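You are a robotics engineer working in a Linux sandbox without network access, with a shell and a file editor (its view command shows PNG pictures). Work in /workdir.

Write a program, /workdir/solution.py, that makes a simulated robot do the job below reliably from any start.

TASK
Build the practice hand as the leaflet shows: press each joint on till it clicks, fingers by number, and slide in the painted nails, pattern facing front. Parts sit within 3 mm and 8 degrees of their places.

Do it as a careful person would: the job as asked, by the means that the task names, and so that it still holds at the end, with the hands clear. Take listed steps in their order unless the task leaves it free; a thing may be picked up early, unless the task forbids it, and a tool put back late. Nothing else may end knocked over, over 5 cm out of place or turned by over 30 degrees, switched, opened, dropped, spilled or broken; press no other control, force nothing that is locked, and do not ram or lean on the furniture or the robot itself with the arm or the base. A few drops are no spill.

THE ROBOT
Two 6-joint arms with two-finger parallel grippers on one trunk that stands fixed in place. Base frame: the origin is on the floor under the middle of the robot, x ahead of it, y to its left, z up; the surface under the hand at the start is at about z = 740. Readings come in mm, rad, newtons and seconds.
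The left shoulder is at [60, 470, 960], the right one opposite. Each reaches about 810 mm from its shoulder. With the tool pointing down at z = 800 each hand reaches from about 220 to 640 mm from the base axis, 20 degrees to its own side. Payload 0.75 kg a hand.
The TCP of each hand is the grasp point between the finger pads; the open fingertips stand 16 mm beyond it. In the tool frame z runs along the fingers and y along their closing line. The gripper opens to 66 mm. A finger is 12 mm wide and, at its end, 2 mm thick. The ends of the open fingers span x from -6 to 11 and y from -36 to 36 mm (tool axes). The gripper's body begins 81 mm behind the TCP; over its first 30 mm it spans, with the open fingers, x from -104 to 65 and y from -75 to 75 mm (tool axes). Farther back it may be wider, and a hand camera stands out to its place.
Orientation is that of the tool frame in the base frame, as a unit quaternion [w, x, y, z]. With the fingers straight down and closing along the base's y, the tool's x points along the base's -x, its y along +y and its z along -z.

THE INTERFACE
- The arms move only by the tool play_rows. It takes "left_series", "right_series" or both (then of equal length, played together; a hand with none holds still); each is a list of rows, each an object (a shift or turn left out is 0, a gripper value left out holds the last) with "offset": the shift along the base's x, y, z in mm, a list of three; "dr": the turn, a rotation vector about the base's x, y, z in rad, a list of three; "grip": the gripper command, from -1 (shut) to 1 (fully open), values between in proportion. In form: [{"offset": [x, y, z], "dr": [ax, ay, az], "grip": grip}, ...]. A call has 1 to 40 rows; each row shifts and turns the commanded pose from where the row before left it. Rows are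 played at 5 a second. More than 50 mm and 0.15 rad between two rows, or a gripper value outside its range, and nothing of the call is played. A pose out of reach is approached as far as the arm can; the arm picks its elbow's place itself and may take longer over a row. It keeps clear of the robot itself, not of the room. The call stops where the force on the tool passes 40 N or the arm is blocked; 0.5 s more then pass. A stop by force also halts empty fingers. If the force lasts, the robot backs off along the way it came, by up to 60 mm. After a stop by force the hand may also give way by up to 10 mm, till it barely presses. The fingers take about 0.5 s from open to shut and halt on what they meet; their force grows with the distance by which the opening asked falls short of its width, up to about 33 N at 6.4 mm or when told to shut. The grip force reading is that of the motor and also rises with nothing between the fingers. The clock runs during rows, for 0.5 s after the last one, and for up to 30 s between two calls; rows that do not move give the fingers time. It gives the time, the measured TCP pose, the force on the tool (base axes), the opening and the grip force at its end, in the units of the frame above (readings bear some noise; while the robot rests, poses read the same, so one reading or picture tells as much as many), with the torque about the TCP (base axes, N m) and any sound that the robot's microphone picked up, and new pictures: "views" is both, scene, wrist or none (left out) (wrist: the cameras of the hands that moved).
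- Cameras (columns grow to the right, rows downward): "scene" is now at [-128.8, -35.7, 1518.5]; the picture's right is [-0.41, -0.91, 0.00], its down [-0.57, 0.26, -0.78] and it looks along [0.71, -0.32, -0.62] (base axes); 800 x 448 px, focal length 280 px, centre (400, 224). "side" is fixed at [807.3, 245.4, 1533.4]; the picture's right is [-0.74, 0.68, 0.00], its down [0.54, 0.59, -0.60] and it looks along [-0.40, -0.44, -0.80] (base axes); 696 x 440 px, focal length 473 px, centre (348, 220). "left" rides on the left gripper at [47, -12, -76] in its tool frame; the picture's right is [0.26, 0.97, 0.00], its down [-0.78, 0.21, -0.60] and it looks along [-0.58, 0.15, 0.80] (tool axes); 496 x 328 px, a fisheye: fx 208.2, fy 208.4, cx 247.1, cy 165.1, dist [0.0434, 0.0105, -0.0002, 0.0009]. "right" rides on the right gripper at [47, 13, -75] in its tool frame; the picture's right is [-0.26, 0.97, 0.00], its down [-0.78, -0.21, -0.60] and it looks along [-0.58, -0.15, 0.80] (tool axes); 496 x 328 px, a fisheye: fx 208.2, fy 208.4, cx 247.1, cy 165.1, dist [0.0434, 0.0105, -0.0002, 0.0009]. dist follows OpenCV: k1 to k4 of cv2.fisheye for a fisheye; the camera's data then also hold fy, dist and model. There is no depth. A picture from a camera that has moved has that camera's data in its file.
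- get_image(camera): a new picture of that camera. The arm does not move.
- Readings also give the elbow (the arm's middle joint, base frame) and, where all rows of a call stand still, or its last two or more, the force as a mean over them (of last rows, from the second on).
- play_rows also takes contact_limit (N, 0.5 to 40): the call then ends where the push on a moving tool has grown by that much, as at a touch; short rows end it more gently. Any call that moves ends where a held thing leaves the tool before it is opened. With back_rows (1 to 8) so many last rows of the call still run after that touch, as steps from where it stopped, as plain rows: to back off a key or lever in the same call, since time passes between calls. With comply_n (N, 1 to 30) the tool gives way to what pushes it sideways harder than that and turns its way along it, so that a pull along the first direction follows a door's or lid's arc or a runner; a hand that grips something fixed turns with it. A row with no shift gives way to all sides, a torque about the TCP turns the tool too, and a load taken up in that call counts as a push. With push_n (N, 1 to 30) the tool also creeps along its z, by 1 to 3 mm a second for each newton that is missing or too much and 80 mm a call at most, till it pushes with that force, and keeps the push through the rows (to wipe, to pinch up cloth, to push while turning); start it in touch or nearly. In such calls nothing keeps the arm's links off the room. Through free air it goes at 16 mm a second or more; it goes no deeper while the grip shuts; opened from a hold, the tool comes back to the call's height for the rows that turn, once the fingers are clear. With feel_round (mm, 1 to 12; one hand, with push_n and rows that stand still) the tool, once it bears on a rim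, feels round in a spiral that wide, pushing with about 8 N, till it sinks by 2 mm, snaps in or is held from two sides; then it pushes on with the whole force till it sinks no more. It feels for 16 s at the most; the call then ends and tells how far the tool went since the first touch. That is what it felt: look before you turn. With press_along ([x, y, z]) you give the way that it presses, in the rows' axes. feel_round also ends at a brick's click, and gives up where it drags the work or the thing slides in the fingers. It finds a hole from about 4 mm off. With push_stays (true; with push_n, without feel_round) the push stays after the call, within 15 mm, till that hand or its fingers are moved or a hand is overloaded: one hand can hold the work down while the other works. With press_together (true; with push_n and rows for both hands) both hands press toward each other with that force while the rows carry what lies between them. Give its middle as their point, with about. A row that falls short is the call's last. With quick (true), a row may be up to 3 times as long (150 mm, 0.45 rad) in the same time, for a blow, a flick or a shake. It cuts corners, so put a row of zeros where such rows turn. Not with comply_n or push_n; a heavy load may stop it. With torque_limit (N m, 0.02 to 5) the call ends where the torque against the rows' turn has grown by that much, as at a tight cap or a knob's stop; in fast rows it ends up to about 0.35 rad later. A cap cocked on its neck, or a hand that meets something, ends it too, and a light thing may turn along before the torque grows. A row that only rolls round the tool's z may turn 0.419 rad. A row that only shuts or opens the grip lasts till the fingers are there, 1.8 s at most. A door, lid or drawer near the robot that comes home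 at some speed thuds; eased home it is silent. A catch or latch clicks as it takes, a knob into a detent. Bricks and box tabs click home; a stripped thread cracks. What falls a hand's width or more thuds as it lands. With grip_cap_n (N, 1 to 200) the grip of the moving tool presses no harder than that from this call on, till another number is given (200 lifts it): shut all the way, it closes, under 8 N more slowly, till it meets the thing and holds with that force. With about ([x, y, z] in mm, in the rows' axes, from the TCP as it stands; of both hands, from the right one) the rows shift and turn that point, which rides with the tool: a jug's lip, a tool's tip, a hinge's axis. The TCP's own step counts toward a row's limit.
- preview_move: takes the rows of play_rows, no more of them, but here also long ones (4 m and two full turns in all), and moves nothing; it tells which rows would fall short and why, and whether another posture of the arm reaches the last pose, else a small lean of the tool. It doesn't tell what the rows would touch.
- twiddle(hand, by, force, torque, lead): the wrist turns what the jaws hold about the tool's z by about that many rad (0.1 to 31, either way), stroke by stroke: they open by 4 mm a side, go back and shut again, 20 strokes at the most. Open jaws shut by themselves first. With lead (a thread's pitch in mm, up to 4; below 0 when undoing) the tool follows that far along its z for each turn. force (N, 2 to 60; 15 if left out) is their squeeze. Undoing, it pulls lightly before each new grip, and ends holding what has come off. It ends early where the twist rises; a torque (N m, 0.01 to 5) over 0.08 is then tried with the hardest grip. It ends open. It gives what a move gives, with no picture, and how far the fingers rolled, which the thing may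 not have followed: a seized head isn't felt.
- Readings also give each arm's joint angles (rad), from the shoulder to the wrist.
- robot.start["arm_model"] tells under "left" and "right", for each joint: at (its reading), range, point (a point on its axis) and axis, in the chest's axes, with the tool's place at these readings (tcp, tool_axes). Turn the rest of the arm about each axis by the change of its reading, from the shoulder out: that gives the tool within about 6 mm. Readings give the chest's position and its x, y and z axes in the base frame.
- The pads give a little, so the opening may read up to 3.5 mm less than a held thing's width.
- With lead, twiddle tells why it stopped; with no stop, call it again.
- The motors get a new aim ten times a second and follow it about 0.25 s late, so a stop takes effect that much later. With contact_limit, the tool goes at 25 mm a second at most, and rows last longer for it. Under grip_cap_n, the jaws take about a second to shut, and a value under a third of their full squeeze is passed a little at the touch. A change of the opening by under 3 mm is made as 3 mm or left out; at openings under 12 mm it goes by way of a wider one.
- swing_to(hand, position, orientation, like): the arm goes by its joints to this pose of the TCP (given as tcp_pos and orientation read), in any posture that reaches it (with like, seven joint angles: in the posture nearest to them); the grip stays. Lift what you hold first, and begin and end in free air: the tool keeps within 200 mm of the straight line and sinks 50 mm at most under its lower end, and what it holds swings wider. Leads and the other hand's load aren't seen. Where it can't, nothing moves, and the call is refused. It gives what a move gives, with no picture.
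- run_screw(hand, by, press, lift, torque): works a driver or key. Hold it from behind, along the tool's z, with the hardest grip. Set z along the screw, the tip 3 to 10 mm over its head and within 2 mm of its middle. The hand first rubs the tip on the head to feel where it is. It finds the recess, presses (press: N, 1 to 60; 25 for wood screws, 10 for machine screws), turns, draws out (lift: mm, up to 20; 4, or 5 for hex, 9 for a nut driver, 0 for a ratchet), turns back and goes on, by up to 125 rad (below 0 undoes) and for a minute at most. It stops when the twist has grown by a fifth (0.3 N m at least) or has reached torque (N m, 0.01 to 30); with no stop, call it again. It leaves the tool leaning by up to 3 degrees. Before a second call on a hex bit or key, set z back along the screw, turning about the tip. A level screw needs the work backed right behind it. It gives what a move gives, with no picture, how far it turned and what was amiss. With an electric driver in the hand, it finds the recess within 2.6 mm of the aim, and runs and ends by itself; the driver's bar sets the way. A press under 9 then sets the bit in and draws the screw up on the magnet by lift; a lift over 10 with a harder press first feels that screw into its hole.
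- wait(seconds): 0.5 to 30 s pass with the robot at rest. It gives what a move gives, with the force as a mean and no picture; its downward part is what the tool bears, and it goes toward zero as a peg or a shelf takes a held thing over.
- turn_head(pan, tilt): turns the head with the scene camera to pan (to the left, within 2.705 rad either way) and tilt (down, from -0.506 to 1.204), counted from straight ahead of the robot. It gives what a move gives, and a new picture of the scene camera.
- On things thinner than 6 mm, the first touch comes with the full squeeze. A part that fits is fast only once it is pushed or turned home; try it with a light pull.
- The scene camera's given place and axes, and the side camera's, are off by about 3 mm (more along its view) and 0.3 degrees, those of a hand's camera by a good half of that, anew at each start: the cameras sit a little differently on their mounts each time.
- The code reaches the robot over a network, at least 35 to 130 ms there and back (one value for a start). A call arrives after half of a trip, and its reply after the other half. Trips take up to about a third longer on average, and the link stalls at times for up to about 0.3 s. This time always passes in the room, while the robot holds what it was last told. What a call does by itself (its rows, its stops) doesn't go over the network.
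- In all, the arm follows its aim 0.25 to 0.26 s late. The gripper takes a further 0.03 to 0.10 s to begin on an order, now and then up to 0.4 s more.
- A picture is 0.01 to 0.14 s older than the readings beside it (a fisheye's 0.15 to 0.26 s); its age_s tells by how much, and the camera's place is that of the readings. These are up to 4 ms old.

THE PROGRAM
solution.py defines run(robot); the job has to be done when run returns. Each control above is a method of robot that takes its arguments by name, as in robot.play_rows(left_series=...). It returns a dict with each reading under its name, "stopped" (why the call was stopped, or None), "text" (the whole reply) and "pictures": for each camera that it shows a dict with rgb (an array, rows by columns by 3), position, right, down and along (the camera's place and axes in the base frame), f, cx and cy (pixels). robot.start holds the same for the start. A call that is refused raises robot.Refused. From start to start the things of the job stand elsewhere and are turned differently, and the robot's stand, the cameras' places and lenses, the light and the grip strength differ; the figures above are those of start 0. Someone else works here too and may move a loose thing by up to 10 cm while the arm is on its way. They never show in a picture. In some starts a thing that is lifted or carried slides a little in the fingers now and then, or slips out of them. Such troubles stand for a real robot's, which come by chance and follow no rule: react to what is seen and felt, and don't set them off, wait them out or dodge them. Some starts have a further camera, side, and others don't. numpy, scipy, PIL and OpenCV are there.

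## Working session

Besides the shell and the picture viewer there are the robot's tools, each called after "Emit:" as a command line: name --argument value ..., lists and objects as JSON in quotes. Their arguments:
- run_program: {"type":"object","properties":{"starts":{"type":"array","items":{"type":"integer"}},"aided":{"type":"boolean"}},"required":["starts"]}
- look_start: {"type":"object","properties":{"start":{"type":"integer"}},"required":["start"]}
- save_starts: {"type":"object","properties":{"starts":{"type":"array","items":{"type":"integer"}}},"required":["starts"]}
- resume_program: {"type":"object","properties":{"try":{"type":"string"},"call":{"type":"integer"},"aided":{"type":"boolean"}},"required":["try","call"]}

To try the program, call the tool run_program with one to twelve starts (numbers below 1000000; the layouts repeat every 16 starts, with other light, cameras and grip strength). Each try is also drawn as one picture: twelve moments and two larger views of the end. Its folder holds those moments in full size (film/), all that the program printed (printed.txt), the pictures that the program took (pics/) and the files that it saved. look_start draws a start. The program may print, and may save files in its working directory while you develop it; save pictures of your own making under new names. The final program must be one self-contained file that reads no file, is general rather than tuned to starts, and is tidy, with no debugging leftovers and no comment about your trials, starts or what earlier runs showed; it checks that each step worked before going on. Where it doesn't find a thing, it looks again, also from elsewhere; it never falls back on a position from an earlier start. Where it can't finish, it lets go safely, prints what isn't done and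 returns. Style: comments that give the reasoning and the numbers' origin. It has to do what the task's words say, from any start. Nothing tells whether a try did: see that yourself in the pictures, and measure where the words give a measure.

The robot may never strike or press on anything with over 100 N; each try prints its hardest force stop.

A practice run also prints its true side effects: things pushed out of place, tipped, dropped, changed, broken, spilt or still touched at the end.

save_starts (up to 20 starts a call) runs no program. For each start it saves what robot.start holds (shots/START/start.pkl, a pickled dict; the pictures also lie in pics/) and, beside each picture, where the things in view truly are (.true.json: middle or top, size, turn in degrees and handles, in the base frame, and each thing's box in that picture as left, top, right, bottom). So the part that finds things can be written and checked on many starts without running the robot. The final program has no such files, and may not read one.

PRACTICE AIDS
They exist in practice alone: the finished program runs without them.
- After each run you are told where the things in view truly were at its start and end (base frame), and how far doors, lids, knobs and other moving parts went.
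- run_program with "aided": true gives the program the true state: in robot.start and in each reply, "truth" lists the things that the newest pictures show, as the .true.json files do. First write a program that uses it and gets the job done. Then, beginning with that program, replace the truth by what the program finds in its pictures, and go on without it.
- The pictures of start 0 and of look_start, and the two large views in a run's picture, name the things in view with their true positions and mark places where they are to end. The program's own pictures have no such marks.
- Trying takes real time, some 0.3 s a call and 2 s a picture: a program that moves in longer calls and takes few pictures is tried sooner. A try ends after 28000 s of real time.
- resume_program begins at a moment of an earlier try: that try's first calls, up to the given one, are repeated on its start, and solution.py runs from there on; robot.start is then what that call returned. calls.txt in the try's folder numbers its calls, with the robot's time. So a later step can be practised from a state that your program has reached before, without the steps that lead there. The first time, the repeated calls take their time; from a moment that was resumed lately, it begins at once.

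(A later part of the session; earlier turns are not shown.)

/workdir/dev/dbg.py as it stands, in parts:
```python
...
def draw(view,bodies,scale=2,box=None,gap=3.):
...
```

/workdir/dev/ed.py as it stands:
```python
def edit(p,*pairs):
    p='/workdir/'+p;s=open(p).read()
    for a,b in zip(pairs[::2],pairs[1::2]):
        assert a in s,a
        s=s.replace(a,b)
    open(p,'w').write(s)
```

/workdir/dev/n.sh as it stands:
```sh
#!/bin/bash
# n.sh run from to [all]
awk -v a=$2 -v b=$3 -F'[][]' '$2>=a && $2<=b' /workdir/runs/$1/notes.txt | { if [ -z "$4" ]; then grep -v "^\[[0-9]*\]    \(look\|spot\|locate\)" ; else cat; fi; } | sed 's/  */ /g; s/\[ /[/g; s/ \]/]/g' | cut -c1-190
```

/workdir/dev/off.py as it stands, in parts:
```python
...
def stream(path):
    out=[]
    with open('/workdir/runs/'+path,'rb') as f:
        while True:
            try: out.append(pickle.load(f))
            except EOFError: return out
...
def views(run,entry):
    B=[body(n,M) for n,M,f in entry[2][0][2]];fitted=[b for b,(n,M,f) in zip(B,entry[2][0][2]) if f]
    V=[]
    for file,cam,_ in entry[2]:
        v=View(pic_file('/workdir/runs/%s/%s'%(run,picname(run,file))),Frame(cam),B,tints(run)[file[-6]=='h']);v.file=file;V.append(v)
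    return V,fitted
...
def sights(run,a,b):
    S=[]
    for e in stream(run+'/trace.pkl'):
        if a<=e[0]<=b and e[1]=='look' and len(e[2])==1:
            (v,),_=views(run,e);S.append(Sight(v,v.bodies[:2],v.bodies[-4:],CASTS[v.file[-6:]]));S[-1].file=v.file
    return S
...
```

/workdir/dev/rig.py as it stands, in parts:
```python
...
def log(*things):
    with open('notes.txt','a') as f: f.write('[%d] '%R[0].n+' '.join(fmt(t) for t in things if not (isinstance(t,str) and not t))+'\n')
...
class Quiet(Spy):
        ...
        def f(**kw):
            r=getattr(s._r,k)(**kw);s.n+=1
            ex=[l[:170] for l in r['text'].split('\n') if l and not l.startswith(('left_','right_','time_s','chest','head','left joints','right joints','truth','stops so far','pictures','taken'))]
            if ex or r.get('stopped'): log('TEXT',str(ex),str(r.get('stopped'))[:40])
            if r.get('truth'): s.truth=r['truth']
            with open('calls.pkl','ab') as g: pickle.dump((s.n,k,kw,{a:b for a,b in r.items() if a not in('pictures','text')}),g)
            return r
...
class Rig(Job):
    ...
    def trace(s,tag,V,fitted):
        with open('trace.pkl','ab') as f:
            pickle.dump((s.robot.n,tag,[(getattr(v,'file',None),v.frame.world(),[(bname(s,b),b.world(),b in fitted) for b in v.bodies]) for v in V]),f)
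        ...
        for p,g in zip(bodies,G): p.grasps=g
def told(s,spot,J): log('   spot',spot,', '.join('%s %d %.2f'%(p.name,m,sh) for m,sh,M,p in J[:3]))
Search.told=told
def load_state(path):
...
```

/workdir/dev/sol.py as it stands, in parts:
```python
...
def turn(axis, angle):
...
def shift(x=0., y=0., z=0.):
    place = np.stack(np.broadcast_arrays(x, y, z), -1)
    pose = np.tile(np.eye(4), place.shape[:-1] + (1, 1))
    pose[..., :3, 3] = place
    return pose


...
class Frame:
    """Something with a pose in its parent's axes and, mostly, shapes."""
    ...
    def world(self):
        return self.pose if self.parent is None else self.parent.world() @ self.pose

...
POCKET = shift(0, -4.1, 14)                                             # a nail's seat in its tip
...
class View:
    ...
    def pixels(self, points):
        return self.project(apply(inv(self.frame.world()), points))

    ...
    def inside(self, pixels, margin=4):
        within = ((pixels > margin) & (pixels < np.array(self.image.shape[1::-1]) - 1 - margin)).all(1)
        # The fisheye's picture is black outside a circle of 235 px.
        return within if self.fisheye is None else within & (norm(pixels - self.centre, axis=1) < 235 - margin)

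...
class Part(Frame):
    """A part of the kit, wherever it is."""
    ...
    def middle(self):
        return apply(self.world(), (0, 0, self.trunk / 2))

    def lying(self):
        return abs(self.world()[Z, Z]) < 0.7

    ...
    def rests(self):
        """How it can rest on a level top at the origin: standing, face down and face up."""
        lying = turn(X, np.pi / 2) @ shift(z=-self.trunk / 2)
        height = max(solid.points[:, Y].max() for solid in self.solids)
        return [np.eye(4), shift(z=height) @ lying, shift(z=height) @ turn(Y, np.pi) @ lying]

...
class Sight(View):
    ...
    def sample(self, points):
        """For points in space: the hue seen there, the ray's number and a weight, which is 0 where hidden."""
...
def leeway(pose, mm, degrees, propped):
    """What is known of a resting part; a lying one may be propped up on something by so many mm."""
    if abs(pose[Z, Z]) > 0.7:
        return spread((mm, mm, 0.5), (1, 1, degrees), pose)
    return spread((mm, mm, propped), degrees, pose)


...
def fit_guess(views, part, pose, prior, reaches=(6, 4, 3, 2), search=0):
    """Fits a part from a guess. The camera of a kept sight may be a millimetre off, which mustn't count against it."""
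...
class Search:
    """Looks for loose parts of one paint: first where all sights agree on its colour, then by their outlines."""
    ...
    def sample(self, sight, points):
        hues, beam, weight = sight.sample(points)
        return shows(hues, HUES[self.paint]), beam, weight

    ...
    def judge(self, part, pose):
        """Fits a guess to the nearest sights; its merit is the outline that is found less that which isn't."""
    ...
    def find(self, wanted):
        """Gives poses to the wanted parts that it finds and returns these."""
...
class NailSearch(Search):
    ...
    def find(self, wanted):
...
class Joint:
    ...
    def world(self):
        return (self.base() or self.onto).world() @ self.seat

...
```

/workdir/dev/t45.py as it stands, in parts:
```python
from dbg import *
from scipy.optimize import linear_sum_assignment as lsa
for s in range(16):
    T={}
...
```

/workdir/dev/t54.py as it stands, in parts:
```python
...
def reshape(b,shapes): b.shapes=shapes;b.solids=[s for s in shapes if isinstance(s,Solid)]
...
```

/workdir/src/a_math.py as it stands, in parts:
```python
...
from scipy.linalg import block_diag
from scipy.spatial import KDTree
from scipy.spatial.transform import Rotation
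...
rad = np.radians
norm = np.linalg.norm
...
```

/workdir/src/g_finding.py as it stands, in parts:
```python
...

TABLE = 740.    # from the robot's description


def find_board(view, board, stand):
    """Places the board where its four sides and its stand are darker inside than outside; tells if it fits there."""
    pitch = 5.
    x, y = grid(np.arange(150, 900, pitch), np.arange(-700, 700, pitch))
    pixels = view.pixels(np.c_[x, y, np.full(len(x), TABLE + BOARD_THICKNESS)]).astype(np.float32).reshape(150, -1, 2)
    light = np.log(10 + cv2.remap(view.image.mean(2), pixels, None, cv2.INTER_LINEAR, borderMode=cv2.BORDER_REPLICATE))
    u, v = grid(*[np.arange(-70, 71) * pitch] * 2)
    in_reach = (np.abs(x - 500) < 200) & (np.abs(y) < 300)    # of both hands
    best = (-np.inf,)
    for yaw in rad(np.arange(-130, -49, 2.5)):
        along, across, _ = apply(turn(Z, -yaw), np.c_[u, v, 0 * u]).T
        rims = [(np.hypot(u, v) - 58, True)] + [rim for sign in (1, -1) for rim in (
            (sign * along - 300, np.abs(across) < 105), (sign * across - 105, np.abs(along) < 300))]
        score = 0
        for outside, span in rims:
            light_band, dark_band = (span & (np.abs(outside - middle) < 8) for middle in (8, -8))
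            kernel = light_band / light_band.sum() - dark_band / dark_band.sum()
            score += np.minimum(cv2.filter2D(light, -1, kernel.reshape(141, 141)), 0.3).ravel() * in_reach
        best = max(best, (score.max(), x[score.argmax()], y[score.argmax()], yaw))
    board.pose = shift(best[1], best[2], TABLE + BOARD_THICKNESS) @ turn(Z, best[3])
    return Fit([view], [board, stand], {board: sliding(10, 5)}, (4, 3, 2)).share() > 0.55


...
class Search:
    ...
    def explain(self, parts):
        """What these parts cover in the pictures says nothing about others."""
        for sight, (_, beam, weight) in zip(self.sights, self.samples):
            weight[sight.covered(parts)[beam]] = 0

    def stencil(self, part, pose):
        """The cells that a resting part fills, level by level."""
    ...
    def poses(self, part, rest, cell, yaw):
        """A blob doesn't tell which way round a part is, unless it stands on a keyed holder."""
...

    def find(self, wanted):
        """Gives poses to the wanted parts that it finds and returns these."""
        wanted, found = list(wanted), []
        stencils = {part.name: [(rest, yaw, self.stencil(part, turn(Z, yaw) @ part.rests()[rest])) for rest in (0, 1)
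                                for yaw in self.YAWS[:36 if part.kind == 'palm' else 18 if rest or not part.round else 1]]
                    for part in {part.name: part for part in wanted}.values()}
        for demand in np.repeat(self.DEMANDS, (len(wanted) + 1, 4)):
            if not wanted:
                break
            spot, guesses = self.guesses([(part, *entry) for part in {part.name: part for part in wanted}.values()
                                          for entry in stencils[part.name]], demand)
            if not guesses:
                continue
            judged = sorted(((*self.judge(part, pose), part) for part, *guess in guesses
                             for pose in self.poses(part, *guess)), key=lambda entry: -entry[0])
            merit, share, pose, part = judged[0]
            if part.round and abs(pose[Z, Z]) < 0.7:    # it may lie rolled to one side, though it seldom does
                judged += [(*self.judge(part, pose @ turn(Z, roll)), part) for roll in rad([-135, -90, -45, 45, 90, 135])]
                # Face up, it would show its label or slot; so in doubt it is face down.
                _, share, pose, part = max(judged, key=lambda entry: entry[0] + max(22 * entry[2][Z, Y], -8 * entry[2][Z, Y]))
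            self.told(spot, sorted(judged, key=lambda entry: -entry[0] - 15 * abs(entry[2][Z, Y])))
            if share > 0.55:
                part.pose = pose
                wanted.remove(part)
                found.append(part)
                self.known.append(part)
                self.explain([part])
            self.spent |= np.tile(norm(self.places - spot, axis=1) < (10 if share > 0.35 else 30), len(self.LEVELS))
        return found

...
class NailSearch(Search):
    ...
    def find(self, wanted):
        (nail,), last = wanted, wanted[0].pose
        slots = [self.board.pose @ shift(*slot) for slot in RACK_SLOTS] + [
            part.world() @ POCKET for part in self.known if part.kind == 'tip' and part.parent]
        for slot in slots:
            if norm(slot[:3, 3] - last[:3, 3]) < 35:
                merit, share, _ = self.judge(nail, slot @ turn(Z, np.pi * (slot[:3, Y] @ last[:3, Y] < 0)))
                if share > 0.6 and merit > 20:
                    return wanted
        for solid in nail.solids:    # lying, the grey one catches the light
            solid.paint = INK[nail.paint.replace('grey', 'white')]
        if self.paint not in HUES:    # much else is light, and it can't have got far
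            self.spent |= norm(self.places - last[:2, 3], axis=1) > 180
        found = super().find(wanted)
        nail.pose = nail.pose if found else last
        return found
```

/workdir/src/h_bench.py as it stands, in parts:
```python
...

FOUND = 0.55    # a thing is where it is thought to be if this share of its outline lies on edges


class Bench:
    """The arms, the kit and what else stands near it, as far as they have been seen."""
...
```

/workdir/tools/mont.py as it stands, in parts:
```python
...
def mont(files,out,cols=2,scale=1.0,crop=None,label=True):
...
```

```bash
cd /workdir; dev/n.sh 054_start33 855 910 all | grep -v "^\[[0-9]*\] \(to\) " | cut -c1-190; echo; dev/n.sh 054_start35 0 44 all | grep -v look | cut -c1-150;  dev/n.sh 054_start35 165 215 all | cut -c1-190
```

```text
[855] watch az-29 t60 185.0
[857] look l board 44/51 palm 70/81 tip 30/35 tip 39/45 tip 41/44 tip 38/48 tip 25/36 finger2 27/38 finger1 25/29 finger3 23/42 finger4 21/36 finger5 25/30 [0.6 0.6 -1.3 -0.2 -0.2 -0.2] stan
[858] locate nail 1 6/6 [-0.2 0.2 0.1 0. 0.1 0.1]
[858] look r board 77/84 palm 70/81 tip 28/34 tip 76/81 tip 52/54 tip 72/80 tip 36/46 finger2 27/38 finger1 23/28 finger3 24/42 finger4 21/34 finger5 24/29 [-0. -0.1 -0.4 0.1 -0.1 0.] stand 
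[858] miss [-2.9 1.9 -3. 0.5 0.8 0.7]
[863] look l board 41/47 palm 72/81 tip 32/34 tip 39/41 tip 40/43 tip 35/48 tip 30/40 finger2 24/38 finger1 26/27 finger3 28/41 finger4 19/34 finger5 23/29 [-0.1 0. 0. 0. 0.1 0.] stand [-1. 
[864] locate nail 1 18/24 [0.1 -0.2 0.3 -0.4 0.1 0.]
[864] look r board 63/69 palm 73/81 tip 32/35 tip 54/62 tip 61/65 tip 69/84 tip 57/66 finger2 23/45 finger1 27/28 finger3 28/42 finger4 19/35 finger5 24/29 nail1 16/22 [0.2 0.5 -0.2 -0.1 0.1
[864] check [0.4 0.1 1.5 -0.1 0.7 -0.9]
[871] seat [0.8 0. -1.2] [-1. -0.5 2.8]
[872] seat [0.8 0. -1.2] [-1. -0.1 3.3]
[873] on nail 2 [1. -0.1 -1. 0.7 0. 0.3] meanwhile
[876] look l board 40/46 palm 73/82 tip 28/35 tip 21/37 tip 37/40 tip 35/48 tip 32/38 finger2 23/38 finger1 25/28 finger3 26/42 finger4 17/35 finger5 23/29 [-0.2 0.2 0.2 0. -0.1 0.] stand [-
[876] nail 1 [533.1 -8.7 949.9] left 0.8 az-89 t60 [-6.9 0. 40.]
[879] look l board 66/66 tip 34/36 tip 29/38 tip 15/15 [-0.3 0.1 -0.5 -0. 0. 0.1] stand [-0.8 -0.8 2.6]
[879] locate nail 1 18/34 FAILED [0. -0.4 0. -0.1 -0. -0.2]
[879] TROUBLE the nail 1 is not where it was
[881] ===== nail 1 t=1788
[884] look r board 153/153 stand 68/69 palm 93/115 tip 17/21 tip 25/35 tip 39/44 tip 25/32 tip 28/33 finger2 42/49 finger1 35/35 finger3 46/54 finger4 42/48 finger5 19/19 [0.6 -0.3 -0.6 0.1 
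[886] look r board 89/107 stand 79/80 palm 110/127 tip 26/37 tip 32/47 tip 27/31 tip 20/26 finger2 25/34 finger1 29/34 finger3 39/42 finger4 47/47 [1.2 -0.2 -0.5 0.1 0.3 -0.1] stand [0.4 0.1
[888] look r board 64/64 stand 85/96 palm 39/48 tip 46/52 tip 9/12 finger5 43/45 [0.5 -0.1 -0. -0.1 0.3 -0.] stand [0.1 -0.1 2.4]
[891] look l board 78/90 stand 62/63 palm 105/142 tip 21/25 tip 16/23 tip 44/52 tip 13/15 tip 14/14 finger2 32/35 finger1 32/33 finger3 16/16 finger4 15/16 finger5 20/26 [1.3 -0.9 -0.3 0.2 0
[891] spot [504. -48.] nail 1 38 0.79, nail 1 5 0.52, nail 1 1 0.50
[891] found nail 1 [504.4 -49.1 765.6] lying
[894] look r board 123/145 stand 83/89 palm 108/113 tip 13/15 finger2 31/44 finger3 44/52 finger4 46/52 finger5 35/42 [-0.6 -0.2 -0.4 -0. -0.1 -0.] stand [0.1 -0.1 2.3]
[896] look r board 161/192 stand 79/83 palm 137/167 tip 16/26 tip 22/27 tip 36/48 tip 14/14 tip 13/13 finger2 41/50 finger1 29/35 finger3 54/56 finger4 55/57 finger5 42/44 [0.4 -0.3 -0.1 0. 
[898] look r board 78/82 stand 86/86 palm 104/121 tip 10/10 tip 9/17 tip 15/18 finger2 10/22 finger1 18/23 finger3 16/16 finger4 16/16 finger5 20/20 [0.8 -0.2 -0.3 0.1 0.1 -0.1] stand [0. 0.
[900] look r board 95/103 stand 52/88 palm 47/47 tip 11/11 tip 6/6 tip 9/9 tip 6/6 tip 7/7 finger2 7/21 finger1 9/13 finger3 12/13 finger4 12/15 finger5 30/30 [0.2 -0.3 0.5 -0.1 0.1 -0.] sta
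[900] examine 4.0 0.26 0.42 0.38 0.46
[900] TROUBLE no grasp reaches the nail 1
[902] ===== nail 1 t=1842
[902] TROUBLE no grasp reaches the nail 1
[904] ===== nail 1 t=1845
[904] TROUBLE no grasp reaches the nail 1
[906] ===== nail 1 t=1848
[906] TROUBLE no grasp reaches the nail 1
[908] ===== nail 1 t=1851

[36] spot [488. 130.] cuff 600 0.86, cuff 266 0.73, cuff -61 0.40
[36] found cuff [490. 130.9 758.7]
[36] spot [590. 132.] palm 1203 0.86, palm 56 0.54
[36] found palm [590.2 131.5 790.2]
[36] spot [576. -152.] tip 205 0.89, tip 172 0.87, tip 144 0.80
[36] spot [500. 78.] tip 204 0.91, tip 207 0.88, tip 192 0.83
[36] spot [524. -144.] tip 306 0.86, tip 248 0.81, tip 237 0.80
[36] spot [688. -304.] tip 124 0.87, tip 94 0.80, tip 63 0.74
[36] spot [476. -372.] tip 148 0.74, tip 140 0.74, finger 1 125 0.75
[36] spot [478. -150.] finger 2 170 0.83, finger 4 45 0.73, finger 5 -59 0.50
[36] spot [648. -188.] finger 1 26 0.57, finger 1 2 0.51, finger 5 1 0.50
[36] spot [478. -310.] finger 3 338 0.91, finger 4 68 0.69, finger 5 -121 0.39
[36] spot [478. -190.] finger 4 356 0.92, finger 5 -103 0.42
[36] spot [478. -230.] finger 5 340 0.95
[36] found tip [576.1 -152. 757.] lying
[36] found tip [500.4 78. 756.4] lying
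[36] found tip [523.2 -143.9 756.8] lying
[36] found tip [683.9 -300.1 749.4] lying
[36] found tip [473. -374.1 747.9] lying
[36] found finger 2 [477.5 -150.3 769.8]
[36] found finger 1 [649.7 -183.7 759.] lying
[36] found finger 3 [477.6 -310.6 774.4]
[36] found finger 4 [477.5 -190.3 771.8]
[36] found finger 5 [477.5 -230.5 765.4]
[42] ===== cuff t=131
[42] cuff [490. 130.9 758.7] left 3.2 az6 t0 [3.5 0. 21.]
[44] locate cuff 120/123 [-0.5 -0.6 0. -0.2 -0.1 0.9]
[165] to 0.0 [-0.2 0.2 1.6] [1.2 1.1 3.3] owed 2.3
[166] to -0.4 [-0.9 0.3 1.3] [1.1 1. 4.6] owed 4.0
[167] to -0.7 [-1. 0.5 1.2] [2.9 0.6 4.7] owed 5.9
[168] to -0.8 [-2.2 0.7 0.8] [5.3 3.2 6.] owed 7.4
[169] bear 6.0 [-1. -0.1 0.8] [-3.8 -1.9 7.3] [-1.4 0.2 -0.3]
[170] bear 12.0 [-1.1 0.1 0.7] [-4.5 -2.3 11.6] [-1.3 0.1 -0.5]
[171] bear 18.0 [-1.5 0. 0.5] [-3.6 -2.8 18.1] [-1.5 -0. -0.5]
[172] bear 24.0 [-1.7 0.2 0.3] [3.2 1.3 22.7] [-1.5 -0. -0.5]
[173] TEXT ['heard: snap'] None
[173] bear 29.0 [-1.7 0.3 -0.8] [2.2 1.5 25.3] [-1.8 0. -0.4]
[174] on palm [-0.4 -0.1 0.1 -0. 0.8 0.5] click
[177] look l board 90/121 stand 57/68 palm 154/182 [0.2 0.4 0.1 0. 0.1 -0.1] stand [-0.2 -0.1 0.7]
[177] ===== finger 1 t=385
[177] finger 1 [649.7 -183.7 759.] right 6.8 az33 t20 [8.3 9.8 15.6] makeshift
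[180] look r board 66/69 stand 38/39 [0.2 -0.4 -0.5 0.1 -0. -0.] stand [-0.2 -0.1 0.7]
[180] locate finger 1 41/63 [-0.6 0.2 1.1 5.3 -0.8 -1.3] [17, -60, -106, -49, -53, 1, 1, 11, 8, 9, -50, -64]
[182] look r board 69/72 stand 35/40 [0.2 -0.2 0.2 -0.2 0. -0.] stand [-0.3 -0.2 0.7]
[182] locate finger 1 86/132 [0.2 -0.1 0.2 0.6 -0.1 -2.5] [38, -106, -181, -73, -68, 7, 28, 37, 11, 11, -114, -115]
[182] locate finger 1 44/67 [0. 0.1 0. 1.2 -0.5 -1.3]
[188] gripped 18.2 [0.3 -0. 0.7 -3.8 -1.5 -0.] [-4. -1.8 2.2]
[190] look r board 81/85 stand 30/37 [-0.4 -0.5 0.2 0. 0.1 0.] stand [-0.3 -0.3 0.6]
[190] locate finger 1 34/72 FAILED [-0. 0.4 0.7 0.7 -1.6 -1.8] [-6, -72, -90, -70, -81, -22, -15, -19, -18, -28, -61, -86]
[190] locate finger 1 44/73 [0.3 1.1 1.9 3.3 -2.9 -0.3] [11, -52, -37, 6, -14, -41, -49, -60, -64, -19, -67, -75, -57]
[190] in hand [3. 0.4 -0.8 -0.2 -5.5 0.3]
[192] look r board 48/49 stand 20/22 palm 78/102 [-0.4 0.4 -1.1 -0.2 -0.2 0.] stand [-0.2 -0.4 0.7]
[192] locate finger 1 37/73 FAILED [-0.2 -0.6 -0.9 -1. 0.2 -1.]
[192] locate finger 1 42/74 [0.1 0. 0.2 -0.4 -0.1 -0.1] [9, -45, -44, 1, -6, -50, -50, -68, -75, -24, -25, -54, -67]
[195] put [0.3 0.2 1.7 -0.5 0.1 -0.6] [-3.6 -8.1 3.7] at [390. 40. 748.9] az19 t29s lying
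[197] finger 1 [390. 40. 748.9] left 2.8 az0 t38H [3.3 5.6 29.5]
[200] look l board 47/47 stand 40/45 [0.9 0.9 0.3 0. -0.2 -0.] stand [-0.1 -0.3 0.7]
[200] locate finger 1 40/60 [-1.3 0.8 -2.4 -5.3 1.9 -1.6] [18, -61, -77, -18, -60, -14, -1, 8, 8, 4, -51, -63]
[205] gripped 17.9 [0.2 -0.8 0.1 0.1 0.5 0.2] [-1.5 4.9 1.6]
[207] look l board 40/40 stand 31/31 [-0.1 0.1 0.2 -0.1 -0. -0.] stand [-0.1 -0.4 0.7]
[207] locate finger 1 37/64 [-0.1 -0.1 0. -0.3 -1.4 0.3] [8, -96, -94, -19, -50, -11, -9, -8, -9, -10, -61, -90]
[207] in hand [-0.5 -0.8 0.2 -1. 0.9 0.9]
[209] look l board 42/59 stand 33/43 palm 16/16 [0. 0.8 -0.8 0.1 -0.1 -0.1] stand [-0. -0. 0.7]
[209] locate finger 1 49/64 [0.1 0.1 -0. 0.8 -0.2 -0.5]
[212] put [-0.5 0.1 0.6 0.4 1.1 -0.2] [-5.4 3.3 4.1] at [390. 40. 753.9] az-120 t54
[214] finger 1 [390. 40. 753.9] left 0.3 az14 t45 [-1. -0.3 20.]
```

```bash
cd /workdir/dev; cat off.py; python off.py 054_start33 879 900 -t locate -s 4 -z 50 2>&1 | tail -3; ls ../runs/054_start33/pics | tail -12; grep -v "^ *$" t92.py | head -40
```

```text
"""offline access to a run's traces"""
from rig import *
class N: n=0
import collections;CASTS=collections.defaultdict(list)
R[0]=N;sol.note=lambda *a:print(*[fmt(t) for t in a]);Search.told=lambda s,spot,J:print('   spot',spot,', '.join('%s %d %.2f'%(p.name,m,sh) for m,sh,M,p in J[:3]))
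def stream(path):
    out=[]
    with open('/workdir/runs/'+path,'rb') as f:
        while True:
            try: out.append(pickle.load(f))
            except EOFError: return out
def body(name,M):
    if name[:3]=='jaw': b=Frame(M,None,jaw_shapes(int(name[3:])))
    elif name in('board','stand'): b=Frame(M,None,{'board':board_shapes,'stand':stand_shapes}[name]())
    else:
        k=name.split();b=Part(k[0],int(k[1]) if k[1:] else 0);b.pose=M
    b.name=name;return b
def views(run,entry):
    B=[body(n,M) for n,M,f in entry[2][0][2]];fitted=[b for b,(n,M,f) in zip(B,entry[2][0][2]) if f]
    V=[]
    for file,cam,_ in entry[2]:
        v=View(pic_file('/workdir/runs/%s/%s'%(run,picname(run,file))),Frame(cam),B,tints(run)[file[-6]=='h']);v.file=file;V.append(v)
    return V,fitted
@functools.lru_cache(None)
def tints(run):
    s=load_state(run+'/'+sorted(x for x in os.listdir('/workdir/runs/'+run) if x[0]=='s' and x.endswith('pkl'))[0]);return s.arms[1].tints,s.arms[0].tints
@functools.lru_cache(None)
def picmap(run):
    C=[n for n,k,kw,r in stream(run+'/calls.pkl') if kw.get('views') or k in('turn_head','get_image')]
    F=sorted((f for f in os.listdir('/workdir/runs/%s/pics'%run) if f.endswith('.png') and f[:4]!='000_'),key=lambda f:int(f.split('_')[0]))
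    return dict(zip(C[::-1],F[::-1])) if len(C)<=len(F) else dict(zip(C,F))
def picname(run,file): return 'pics/'+picmap(run)[int(file.split('/')[1].split('_')[0])]
def sights(run,a,b):
    S=[]
    for e in stream(run+'/trace.pkl'):
        if a<=e[0]<=b and e[1]=='look' and len(e[2])==1:
            (v,),_=views(run,e);S.append(Sight(v,v.bodies[:2],v.bodies[-4:],CASTS[v.file[-6:]]));S[-1].file=v.file
    return S
def show(run,calls,out='/workdir/v/a.png',tag=None,scale=2,cols=2,zoom=None,name=None):
    I=[]
    for e in stream(run+'/trace.pkl'):
        if e[0] in calls and tag in(None,e[1]):
            V,F=views(run,e)
            for v in V:
                if zoom:
                    near=lambda b:norm(b.pose[:3,3]-v.bodies[-4+2*('left' in V[-1].file)*0].pose[:3,3]);C=[b for b in v.bodies if b.name==name] or F[-1:];b=max(C,key=lambda b:b.pose[2,3]);u=v.pixels(apply(b.pose,[(0,0,8)]))[0];im=draw(v,F,scale,(u[0]-zoom,u[1]-zoom,u[0]+zoom,u[1]+zoom),2.)
                else: im=draw(v,F,scale)
                cv2.putText(im,'%d %s'%(e[0],e[1]),(2,12),0,.45,(0,255,255),1);I.append(im)
    mont(I,out,cols)
if __name__=='__main__':
    import argparse
    p=argparse.ArgumentParser();p.add_argument('run');p.add_argument('calls',type=int,nargs='+');p.add_argument('-t');p.add_argument('-n');p.add_argument('-s',type=float,default=1.5);p.add_argument('-c',type=int,default=2);p.add_argument('-z',type=int)
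    a=p.parse_args();show(a.run,a.calls,tag=a.t,scale=a.s,cols=a.c,zoom=a.z,name=a.n)
950_right.json
950_right.png
953_left.json
953_left.png
956_right.json
956_right.png
958_right.json
958_right.png
960_right.json
960_right.png
962_right.json
962_right.png
from off import *
def told(s,spot,J):
    if abs(J[0][2][2,2])<.7: print('   ',spot,', '.join('%s %d %.2f %+.1f'%(p.name,m,sh,M[2,1]) for m,sh,M,p in J[:6]))
Search.told=told
for run in sys.argv[1:]:
    CASTS.clear()
    f=sorted(x for x in os.listdir('/workdir/runs/'+run) if x[0]=='s' and x.endswith('pkl'))[0];s=load_state(run+'/'+f)
    S=sights(run,0,s.call);print(run,len(S))
    W=[p for p in s.parts if p.round];K=[p for p in s.parts if not p.round]
    Search(S,s.board,s.stand,K,'skin').find(W)
```

```bash
cd /workdir/dev; python - <<'EOF'
from off import *
run='054_start33'
I=[]
for e in stream(run+'/trace.pkl'):
    if e[0] in (879,884,886,888,891,896,900) and (e[1]=='look'):
        V,F=views(run,e)
        v=V[0]
        p=np.array([(533.1,-8.7,955)]) if e[0]<895 else np.array([(504.4,-49.1,765.6)])
        u=v.pixels(p)[0]
        n=[b for b in v.bodies if b.name=='nail 1']
        im=draw(v,n,4,(u[0]-45,u[1]-45,u[0]+45,u[1]+45),2.) if v.inside(u[None])[0] else np.zeros((360,360,3),np.uint8)
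        cv2.putText(im,'%d'%e[0],(2,12),0,.45,(0,255,255),1);I.append(im)
mont(I,'/workdir/v/a.png',4)
EOF
```

```text
(no output)
```

View /workdir/v/a.png

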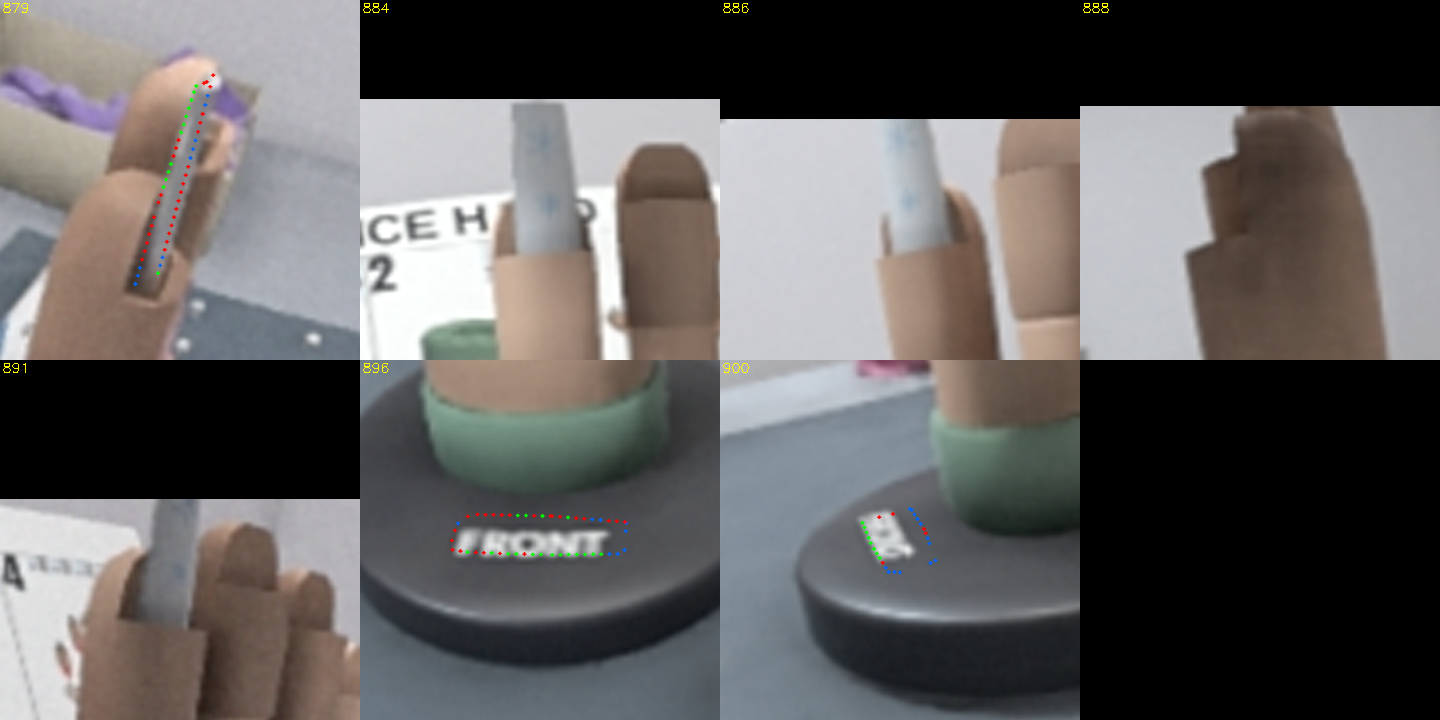

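```bash
cd /workdir/dev; python - <<'EOF'
from off import *
run='054_start35'
s=load_state(run+'/s0042.pkl')
S=sights(run,0,36);print(len(S))
I=[]
for p in [(473,-374,748),(649.7,-183.7,757)]:
    p=np.array([p],float)
    w=[-v.sample(p+3*UP)[2][0] for v in S]
    for k in np.argsort(w)[:5]:
        v=S[k];u=v.pixels(p)[0]
        im=draw(v,[],5,(u[0]-28,u[1]-28,u[0]+28,u[1]+28),2.);cv2.putText(im,'%s %.2f'%(v.file[5:],-w[k]),(2,12),0,.45,(0,255,255),1);I.append(im)
mont(I,'/workdir/v/a.png',5)
def told(s,spot,J):
    if abs(J[0][2][2,2])<.7: print('   ',spot,', '.join('%s %d %.2f %+.1f y%d'%(p.name,m,sh,M[2,1],np.degrees(np.arctan2(M[1,2],M[0,2]))) for m,sh,M,p in J[:12]))
Search.told=told
W=[p for p in s.parts if p.round];K=[p for p in s.parts if not p.round]
Search(S,s.board,s.stand,K,'skin').find(W)
EOF
```

```text
16
    [ 576. -152.] tip 191 0.88 +1.0 y-55, tip 168 0.87 +0.8 y-54, tip 145 0.80 +0.9 y-56, tip 123 0.77 -0.0 y-55, finger 1 74 0.61 +1.0 y-55, tip 61 0.66 +1.0 y124, finger 5 56 0.59 +1.0 y-56, tip 54 0.68 -0.9 y-54, tip 48 0.74 -1.0 y-56, tip 45 0.71 +0.0 y-56, tip 24 0.70 -0.8 y-57, finger 5 -14 0.50 +1.0 y124
    [500.  78.] tip 209 0.86 +0.9 y46, tip 205 0.90 +1.0 y45, tip 200 0.88 +0.7 y45, tip 149 0.78 +0.1 y44, tip 111 0.80 -1.0 y46, tip 83 0.69 +1.0 y-136, finger 1 75 0.64 +1.0 y45, tip 65 0.75 -0.7 y46, finger 5 56 0.61 +1.0 y45, tip 54 0.70 -0.1 y45, finger 5 35 0.56 +1.0 y-133, tip 30 0.70 -0.9 y45
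    [ 524. -144.] tip 286 0.85 +1.0 y29, tip 254 0.81 -1.0 y29, tip 234 0.81 +0.9 y29, tip 228 0.76 +0.1 y29, tip 227 0.77 -0.0 y28, finger 5 202 0.69 +1.0 y30, finger 1 180 0.69 +1.0 y29, tip 164 0.75 +0.8 y29, tip 156 0.74 -0.8 y28, tip 83 0.67 -0.8 y31, tip 76 0.70 +0.9 y-148, finger 5 37 0.57 +1.0 y-149
    [ 688. -304.] tip 118 0.86 +1.0 y135, tip 89 0.79 +0.8 y133, tip 57 0.74 +0.8 y137, tip 37 0.63 -1.0 y-45, tip 12 0.69 +0.1 y132, finger 1 -5 0.49 +1.0 y136, tip -31 0.57 +1.0 y-46, finger 5 -38 0.49 +1.0 y-43, finger 5 -54 0.39 +1.0 y134, tip -64 0.62 -0.0 y136, finger 2 -85 0.38 +1.0 y-44, tip -88 0.62 -1.0 y134
    [ 476. -372.] tip 164 0.75 -1.0 y-128, tip 140 0.73 +1.0 y-127, finger 1 136 0.78 +1.0 y-128, finger 5 108 0.68 +1.0 y-127, tip 89 0.72 -0.7 y-128, tip 95 0.70 -0.1 y-126, tip 73 0.67 +0.2 y-129, tip 61 0.69 +0.8 y-128, tip 52 0.67 -0.8 y-127, tip 46 0.70 +1.0 y51, tip 49 0.68 +0.6 y-128, finger 1 0 0.50 +1.0 y47
    [ 648. -188.] finger 5 21 0.55 +0.7 y-142, finger 5 29 0.54 +0.1 y-141, finger 5 16 0.54 +0.8 y-143, finger 5 5 0.51 +1.0 y-145, finger 1 -7 0.48 +1.0 y-144, finger 5 -9 0.56 +1.0 y35, finger 1 -37 0.51 +1.0 y36, finger 5 -71 0.45 +0.2 y-144, finger 5 -165 0.41 -0.7 y-142, finger 5 -245 0.37 -0.7 y-143, finger 5 -264 0.37 -1.0 y-144, finger 1 -271 0.36 -1.0 y-144
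```

View /workdir/v/a.png

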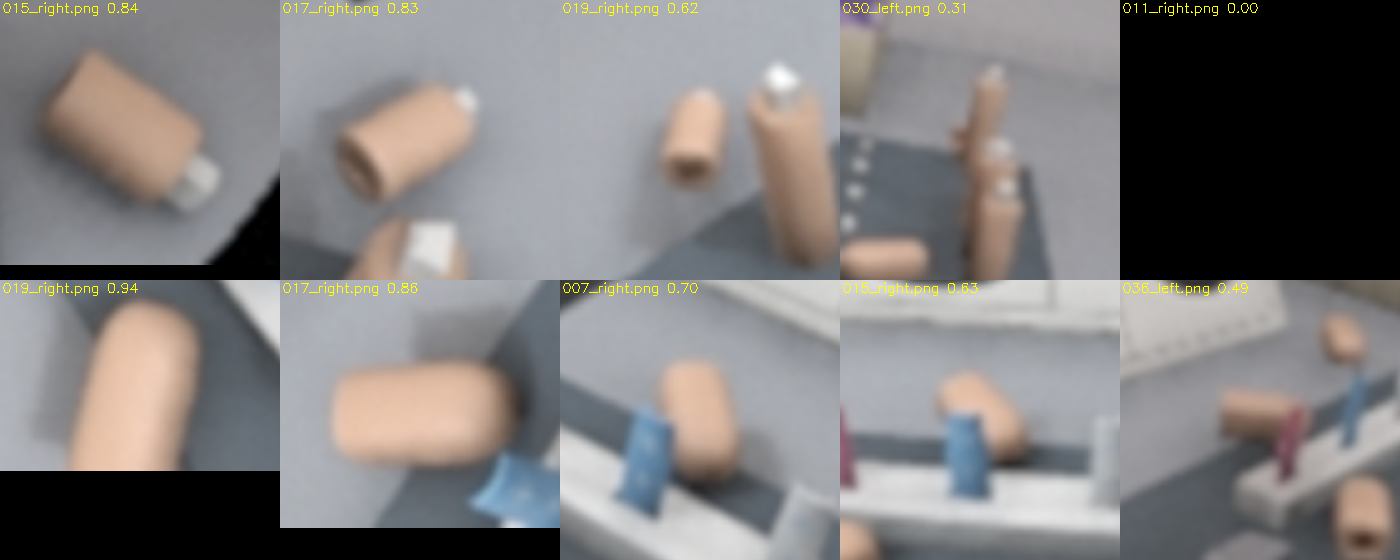

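```bash
cd /workdir/dev; python - <<'EOF'
from off import *
run='054_start35'
s=load_state(run+'/s0042.pkl')
S=sights(run,0,36);print(len(S))
K=[p for p in s.parts if not p.round]+[p for p in s.parts if p.round and not p.lying()]
X_=Search(S,s.board,s.stand,K,'skin')
I=[]
for kind,n in (('finger',1),('tip',0)):
    p=Part(kind,n)
    M=shift(473,-374,740)@turn(Z,rad(-38))@p.rests()[1]
    m,sh,M=X_.judge(p,M);print(m,sh,p.middle(),M[2,:3])
    for v in S:
        if v.file[5:8] in('015','017','019','030'):
            u=v.pixels(p.middle()[None])[0];f=fit_guess([v],p,M,leeway(M,.01,.01,.01));p.pose=M;print(v.file,f.hits,f.tried,f.marks)
            im=draw(v,[p],6,(u[0]-28,u[1]-28,u[0]+28,u[1]+28),2.);I.append(im)
mont(I,'/workdir/v/a.png',4)
EOF
```

```text
16
115.0 0.8201438848920863 [ 475.14 -371.9   747.94] [ 0.    1.   -0.09]
pics/015_right.png [18.] [18.] 0
pics/017_right.png [41.] [45.] 8
pics/019_right.png [30.] [35.] 6
pics/030_left.png [9.] [9.] 5
128.0 0.78125 [ 473.1  -374.54  746.99] [ 0.04  0.99 -0.14]
pics/015_right.png [18.] [20.] 0
pics/017_right.png [34.] [48.] 4
pics/019_right.png [39.] [45.] 6
pics/030_left.png [9.] [9.] 5
```

View /workdir/v/a.png

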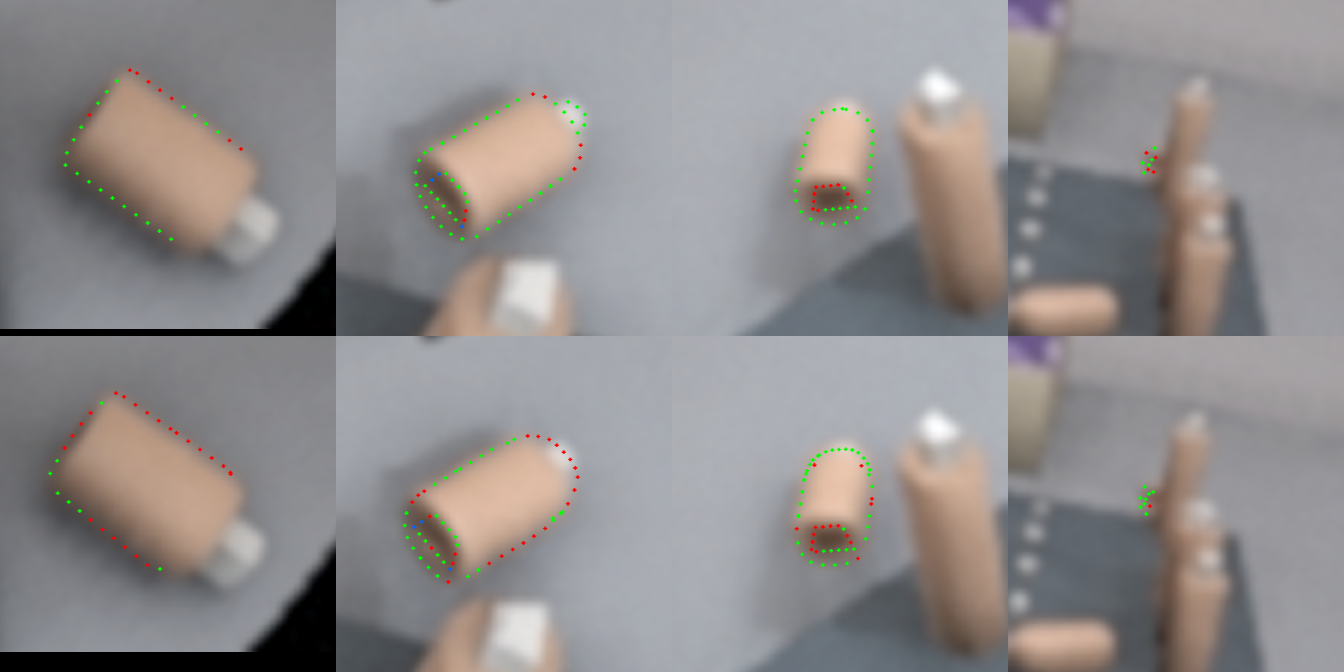

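```bash
cd /workdir; cp -r src dev/src_v6; cat > /tmp/e.py <<'EOF'
import sys; sys.path.insert(0,'/workdir/dev')
from ed import edit
s=open('/workdir/src/g_finding.py').read()
a=s.index('    def find(self, wanted):\n        """Gives poses'); b=s.index('    def told(')
new='''    def readings(self, guesses):
        """Merit, share and pose of the best fit of each part that a spot may be."""
        judged = [(*self.judge(part, pose), part) for part, *guess in guesses for pose in self.poses(part, *guess)]
        return {entry[3].name: entry[:3] for entry in sorted(judged, key=lambda entry: entry[0])}

    def rolled(self, part, pose):
        """A lying part may be rolled to one side, though it seldom is; face up, it would show its label or slot."""
        judged = [self.judge(part, pose @ turn(Z, roll)) for roll in rad(np.arange(0, 360, 45))]
        return max(judged, key=lambda entry: entry[0] + max(22 * entry[2][Z, Y], -8 * entry[2][Z, Y]))[2]

    def find(self, wanted):
        """Gives poses to the wanted parts that it finds and returns these.

        A thumb looks much like a tip, and fingers differ by 4 mm; so the spots are shared out once all are known.
        """
        kinds, spots = {part.name: part for part in wanted}, []
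        stencils = [(part, rest, yaw, self.stencil(part, turn(Z, yaw) @ part.rests()[rest]))
                    for part in kinds.values() for rest in (0, 1)
                    for yaw in self.YAWS[:36 if part.kind == 'palm' else 18 if rest or not part.round else 1]]
        for demand in np.repeat(self.DEMANDS, (len(wanted) + 1, 4)):
            spot, guesses = self.guesses(stencils, demand)
            if not guesses:
                continue
            readings = self.readings(guesses)
            self.told(spot, readings)    # DEV
            name, (_, share, pose) = max(readings.items(), key=lambda item: item[1][0])
            if share > FOUND:
                spots.append((readings, Frame(pose, None, kinds[name].shapes)))
                if len(spots) == len(wanted):
                    break
                self.known.append(spots[-1][1])
                self.explain(self.known[-1:])
            self.spent |= np.tile(norm(self.places - spot, axis=1) < (10 if share > 0.35 else 30), len(self.LEVELS))
        merits = np.reshape([[readings.get(part.name, (-300,))[0] for part in wanted] for readings, _ in spots],
                            (-1, len(wanted)))
        self.merits = merits    # DEV
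        found = []
        for row, column in zip(*linear_sum_assignment(merits, maximize=True)):
            (readings, stand_in), part = spots[row], wanted[column]
            _, share, pose = readings.get(part.name, (0, 0, None))
            if share > FOUND:
                self.known = [body for body in self.known if body is not stand_in]
                part.pose = self.rolled(part, pose) if part.round and abs(pose[Z, Z]) < 0.7 else pose
                self.known.append(part)
                found.append(part)
        return found

'''
open('/workdir/src/g_finding.py','w').write(s[:a]+new+s[b:])
edit('src/g_finding.py',"TABLE = 740.    # from the robot's description\n","TABLE = 740.    # from the robot's description\nFOUND = 0.55    # a thing is where it is thought to be if this share of its outline lies on edges\n",
"(4, 3, 2)).share() > 0.55","(4, 3, 2)).share() > FOUND",
"part.world() @ POCKET for part in self.known if part.kind == 'tip' and part.parent]","part.world() @ POCKET for part in self.known if part.kind == 'tip' and part.parent]")
edit('src/h_bench.py',"FOUND = 0.55    # a thing is where it is thought to be if this share of its outline lies on edges\n\n\n","")
edit('src/a_math.py',"from scipy.spatial import KDTree","from scipy.optimize import linear_sum_assignment\nfrom scipy.spatial import KDTree")
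edit('dev/rig.py',"""def told(s,spot,J): log('   spot',spot,', '.join('%s %d %.2f'%(p.name,m,sh) for m,sh,M,p in J[:3]))""","""def spotline(J): return ', '.join('%s %d %.2f'%(n,m,sh) for n,(m,sh,M) in sorted(J.items(),key=lambda x:-x[1][0])[:4])
def told(s,spot,J): log('   spot',spot,spotline(J))""")
edit('dev/off.py',"""print('   spot',spot,', '.join('%s %d %.2f'%(p.name,m,sh) for m,sh,M,p in J[:3]))""","print('   spot',spot,spotline(J))")
EOF
python /tmp/e.py; python dev/build.py; cat > dev/t101.py <<'EOF'
"""joint assignment of the round parts on recorded surveys, against the truth"""
from off import *
Search.told=lambda *a:0
for run in sys.argv[1:]:
    CASTS.clear()
    try:
        f=sorted(x for x in os.listdir('/workdir/runs/'+run) if x[0]=='s' and x.endswith('pkl'))[0];s=load_state(run+'/'+f)
        S=sights(run,0,s.call)[:16]
    except Exception as e: print(run,'skip',repr(e)[:60]);continue
    st=int(run.split('start')[1])%16
    W=[p for p in s.parts+s.missing if p.round];K=[p for p in s.parts if not p.round];old=[(p.name,p.middle()) for p in s.parts if p.round]
    t=time.time();X_=Search(S,s.board,s.stand,K,'skin');F=X_.find(W);M=X_.merits
    r,c=linear_sum_assignment(M,maximize=True);best=M[r,c].sum();alts=[]
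    for i,j in zip(r,c):
        N=M.copy();N[i,[k for k,p in enumerate(W) if p.name==W[j].name]]=-1e4;a,b=linear_sum_assignment(N,maximize=True);alts.append((best-N[a,b].sum(),W[j].name))
    changed=[p.name for p in F if not any(n==p.name and norm(m-p.middle())<6 for n,m in old)]
    print(run,'found',len(F),'margins',[(int(a),n) for a,n in sorted(alts)[:3]],'changed',changed,'rolls',['%.1f'%p.pose[2,1] for p in F if p.lying()],'%.0fs'%(time.time()-t),flush=True)
EOF
cd dev; ls -d ../runs/0[3-5]*/ | while read d; do [ -f $d/trace.pkl ] && ls $d | grep -q "^s00[34]..pkl" && basename $d; done | tr '\n' ' '
```

```text
038_start3 038_start4 039_start17 039_start20 045_start23 045_start24 050_start21 050_start22 051_start16 051_start18 052_start32 052_start37 053_start34 053_start38 054_start33 054_start35 
```

```bash
cd /workdir/dev; (python t101.py 054_start35 038_start3 038_start4 039_start17 039_start20 045_start23 045_start24 050_start21 > /tmp/a.txt 2>&1 &); python t101.py 050_start22 051_start16 051_start18 052_start32 052_start37 053_start34 053_start38 054_start33 > /tmp/b.txt 2>&1; sleep 20; cat /tmp/a.txt /tmp/b.txt | cut -c1-220
```

```text
054_start35 found 10 margins [(78, 'finger 1'), (78, 'tip'), (80, 'tip')] changed ['finger 1', 'tip'] rolls ['1.0', '1.0', '1.0', '1.0', '1.0', '0.8'] 25s
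038_start3 skip AttributeError("'Rig' object has no attribute 'stations'")
038_start4 skip AttributeError("'Rig' object has no attribute 'stations'")
039_start17 skip AttributeError("'Rig' object has no attribute 'stations'")
039_start20 skip AttributeError("'Rig' object has no attribute 'stations'")
045_start23 found 10 margins [(218, 'finger 1'), (218, 'tip'), (253, 'tip')] changed [] rolls ['1.0', '1.0', '1.0', '1.0', '1.0', '1.0'] 30s
045_start24 found 10 margins [(254, 'finger 1'), (254, 'tip'), (256, 'tip')] changed [] rolls ['1.0', '1.0', '1.0', '1.0', '1.0', '-0.4'] 26s
050_start21 found 10 margins [(384, 'finger 2'), (384, 'finger 4'), (461, 'finger 3')] changed [] rolls ['1.0', '1.0', '1.0', '1.0', '1.0'] 24s
050_start22 found 10 margins [(117, 'finger 1'), (117, 'tip'), (126, 'tip')] changed [] rolls ['1.0', '1.0', '1.0', '1.0', '1.0', '1.0'] 26s
051_start16 found 10 margins [(106, 'finger 1'), (106, 'tip'), (152, 'tip')] changed [] rolls ['1.0', '1.0', '1.0', '1.0', '1.0'] 28s
051_start18 found 10 margins [(381, 'finger 2'), (381, 'finger 4'), (434, 'tip')] changed [] rolls ['1.0', '1.0', '1.0', '1.0', '1.0', '1.0'] 24s
052_start32 found 10 margins [(141, 'finger 1'), (141, 'finger 5'), (155, 'tip')] changed [] rolls ['1.0', '1.0', '1.0', '-1.0', '1.0'] 25s
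052_start37 found 10 margins [(438, 'finger 3'), (438, 'finger 4'), (480, 'finger 2')] changed [] rolls ['1.0', '1.0', '1.0', '1.0', '0.8'] 22s
053_start34 found 10 margins [(368, 'finger 2'), (368, 'tip'), (402, 'finger 4')] changed [] rolls ['1.0', '1.0', '1.0', '1.0', '1.0', '0.7'] 24s
053_start38 found 10 margins [(78, 'finger 1'), (78, 'tip'), (120, 'tip')] changed [] rolls ['1.0', '1.0', '0.8', '1.0', '1.0', '0.8'] 23s
054_start33 found 10 margins [(360, 'finger 2'), (360, 'tip'), (447, 'finger 3')] changed [] rolls ['1.0', '1.0', '1.0', '1.0', '1.0', '0.7'] 26s
```

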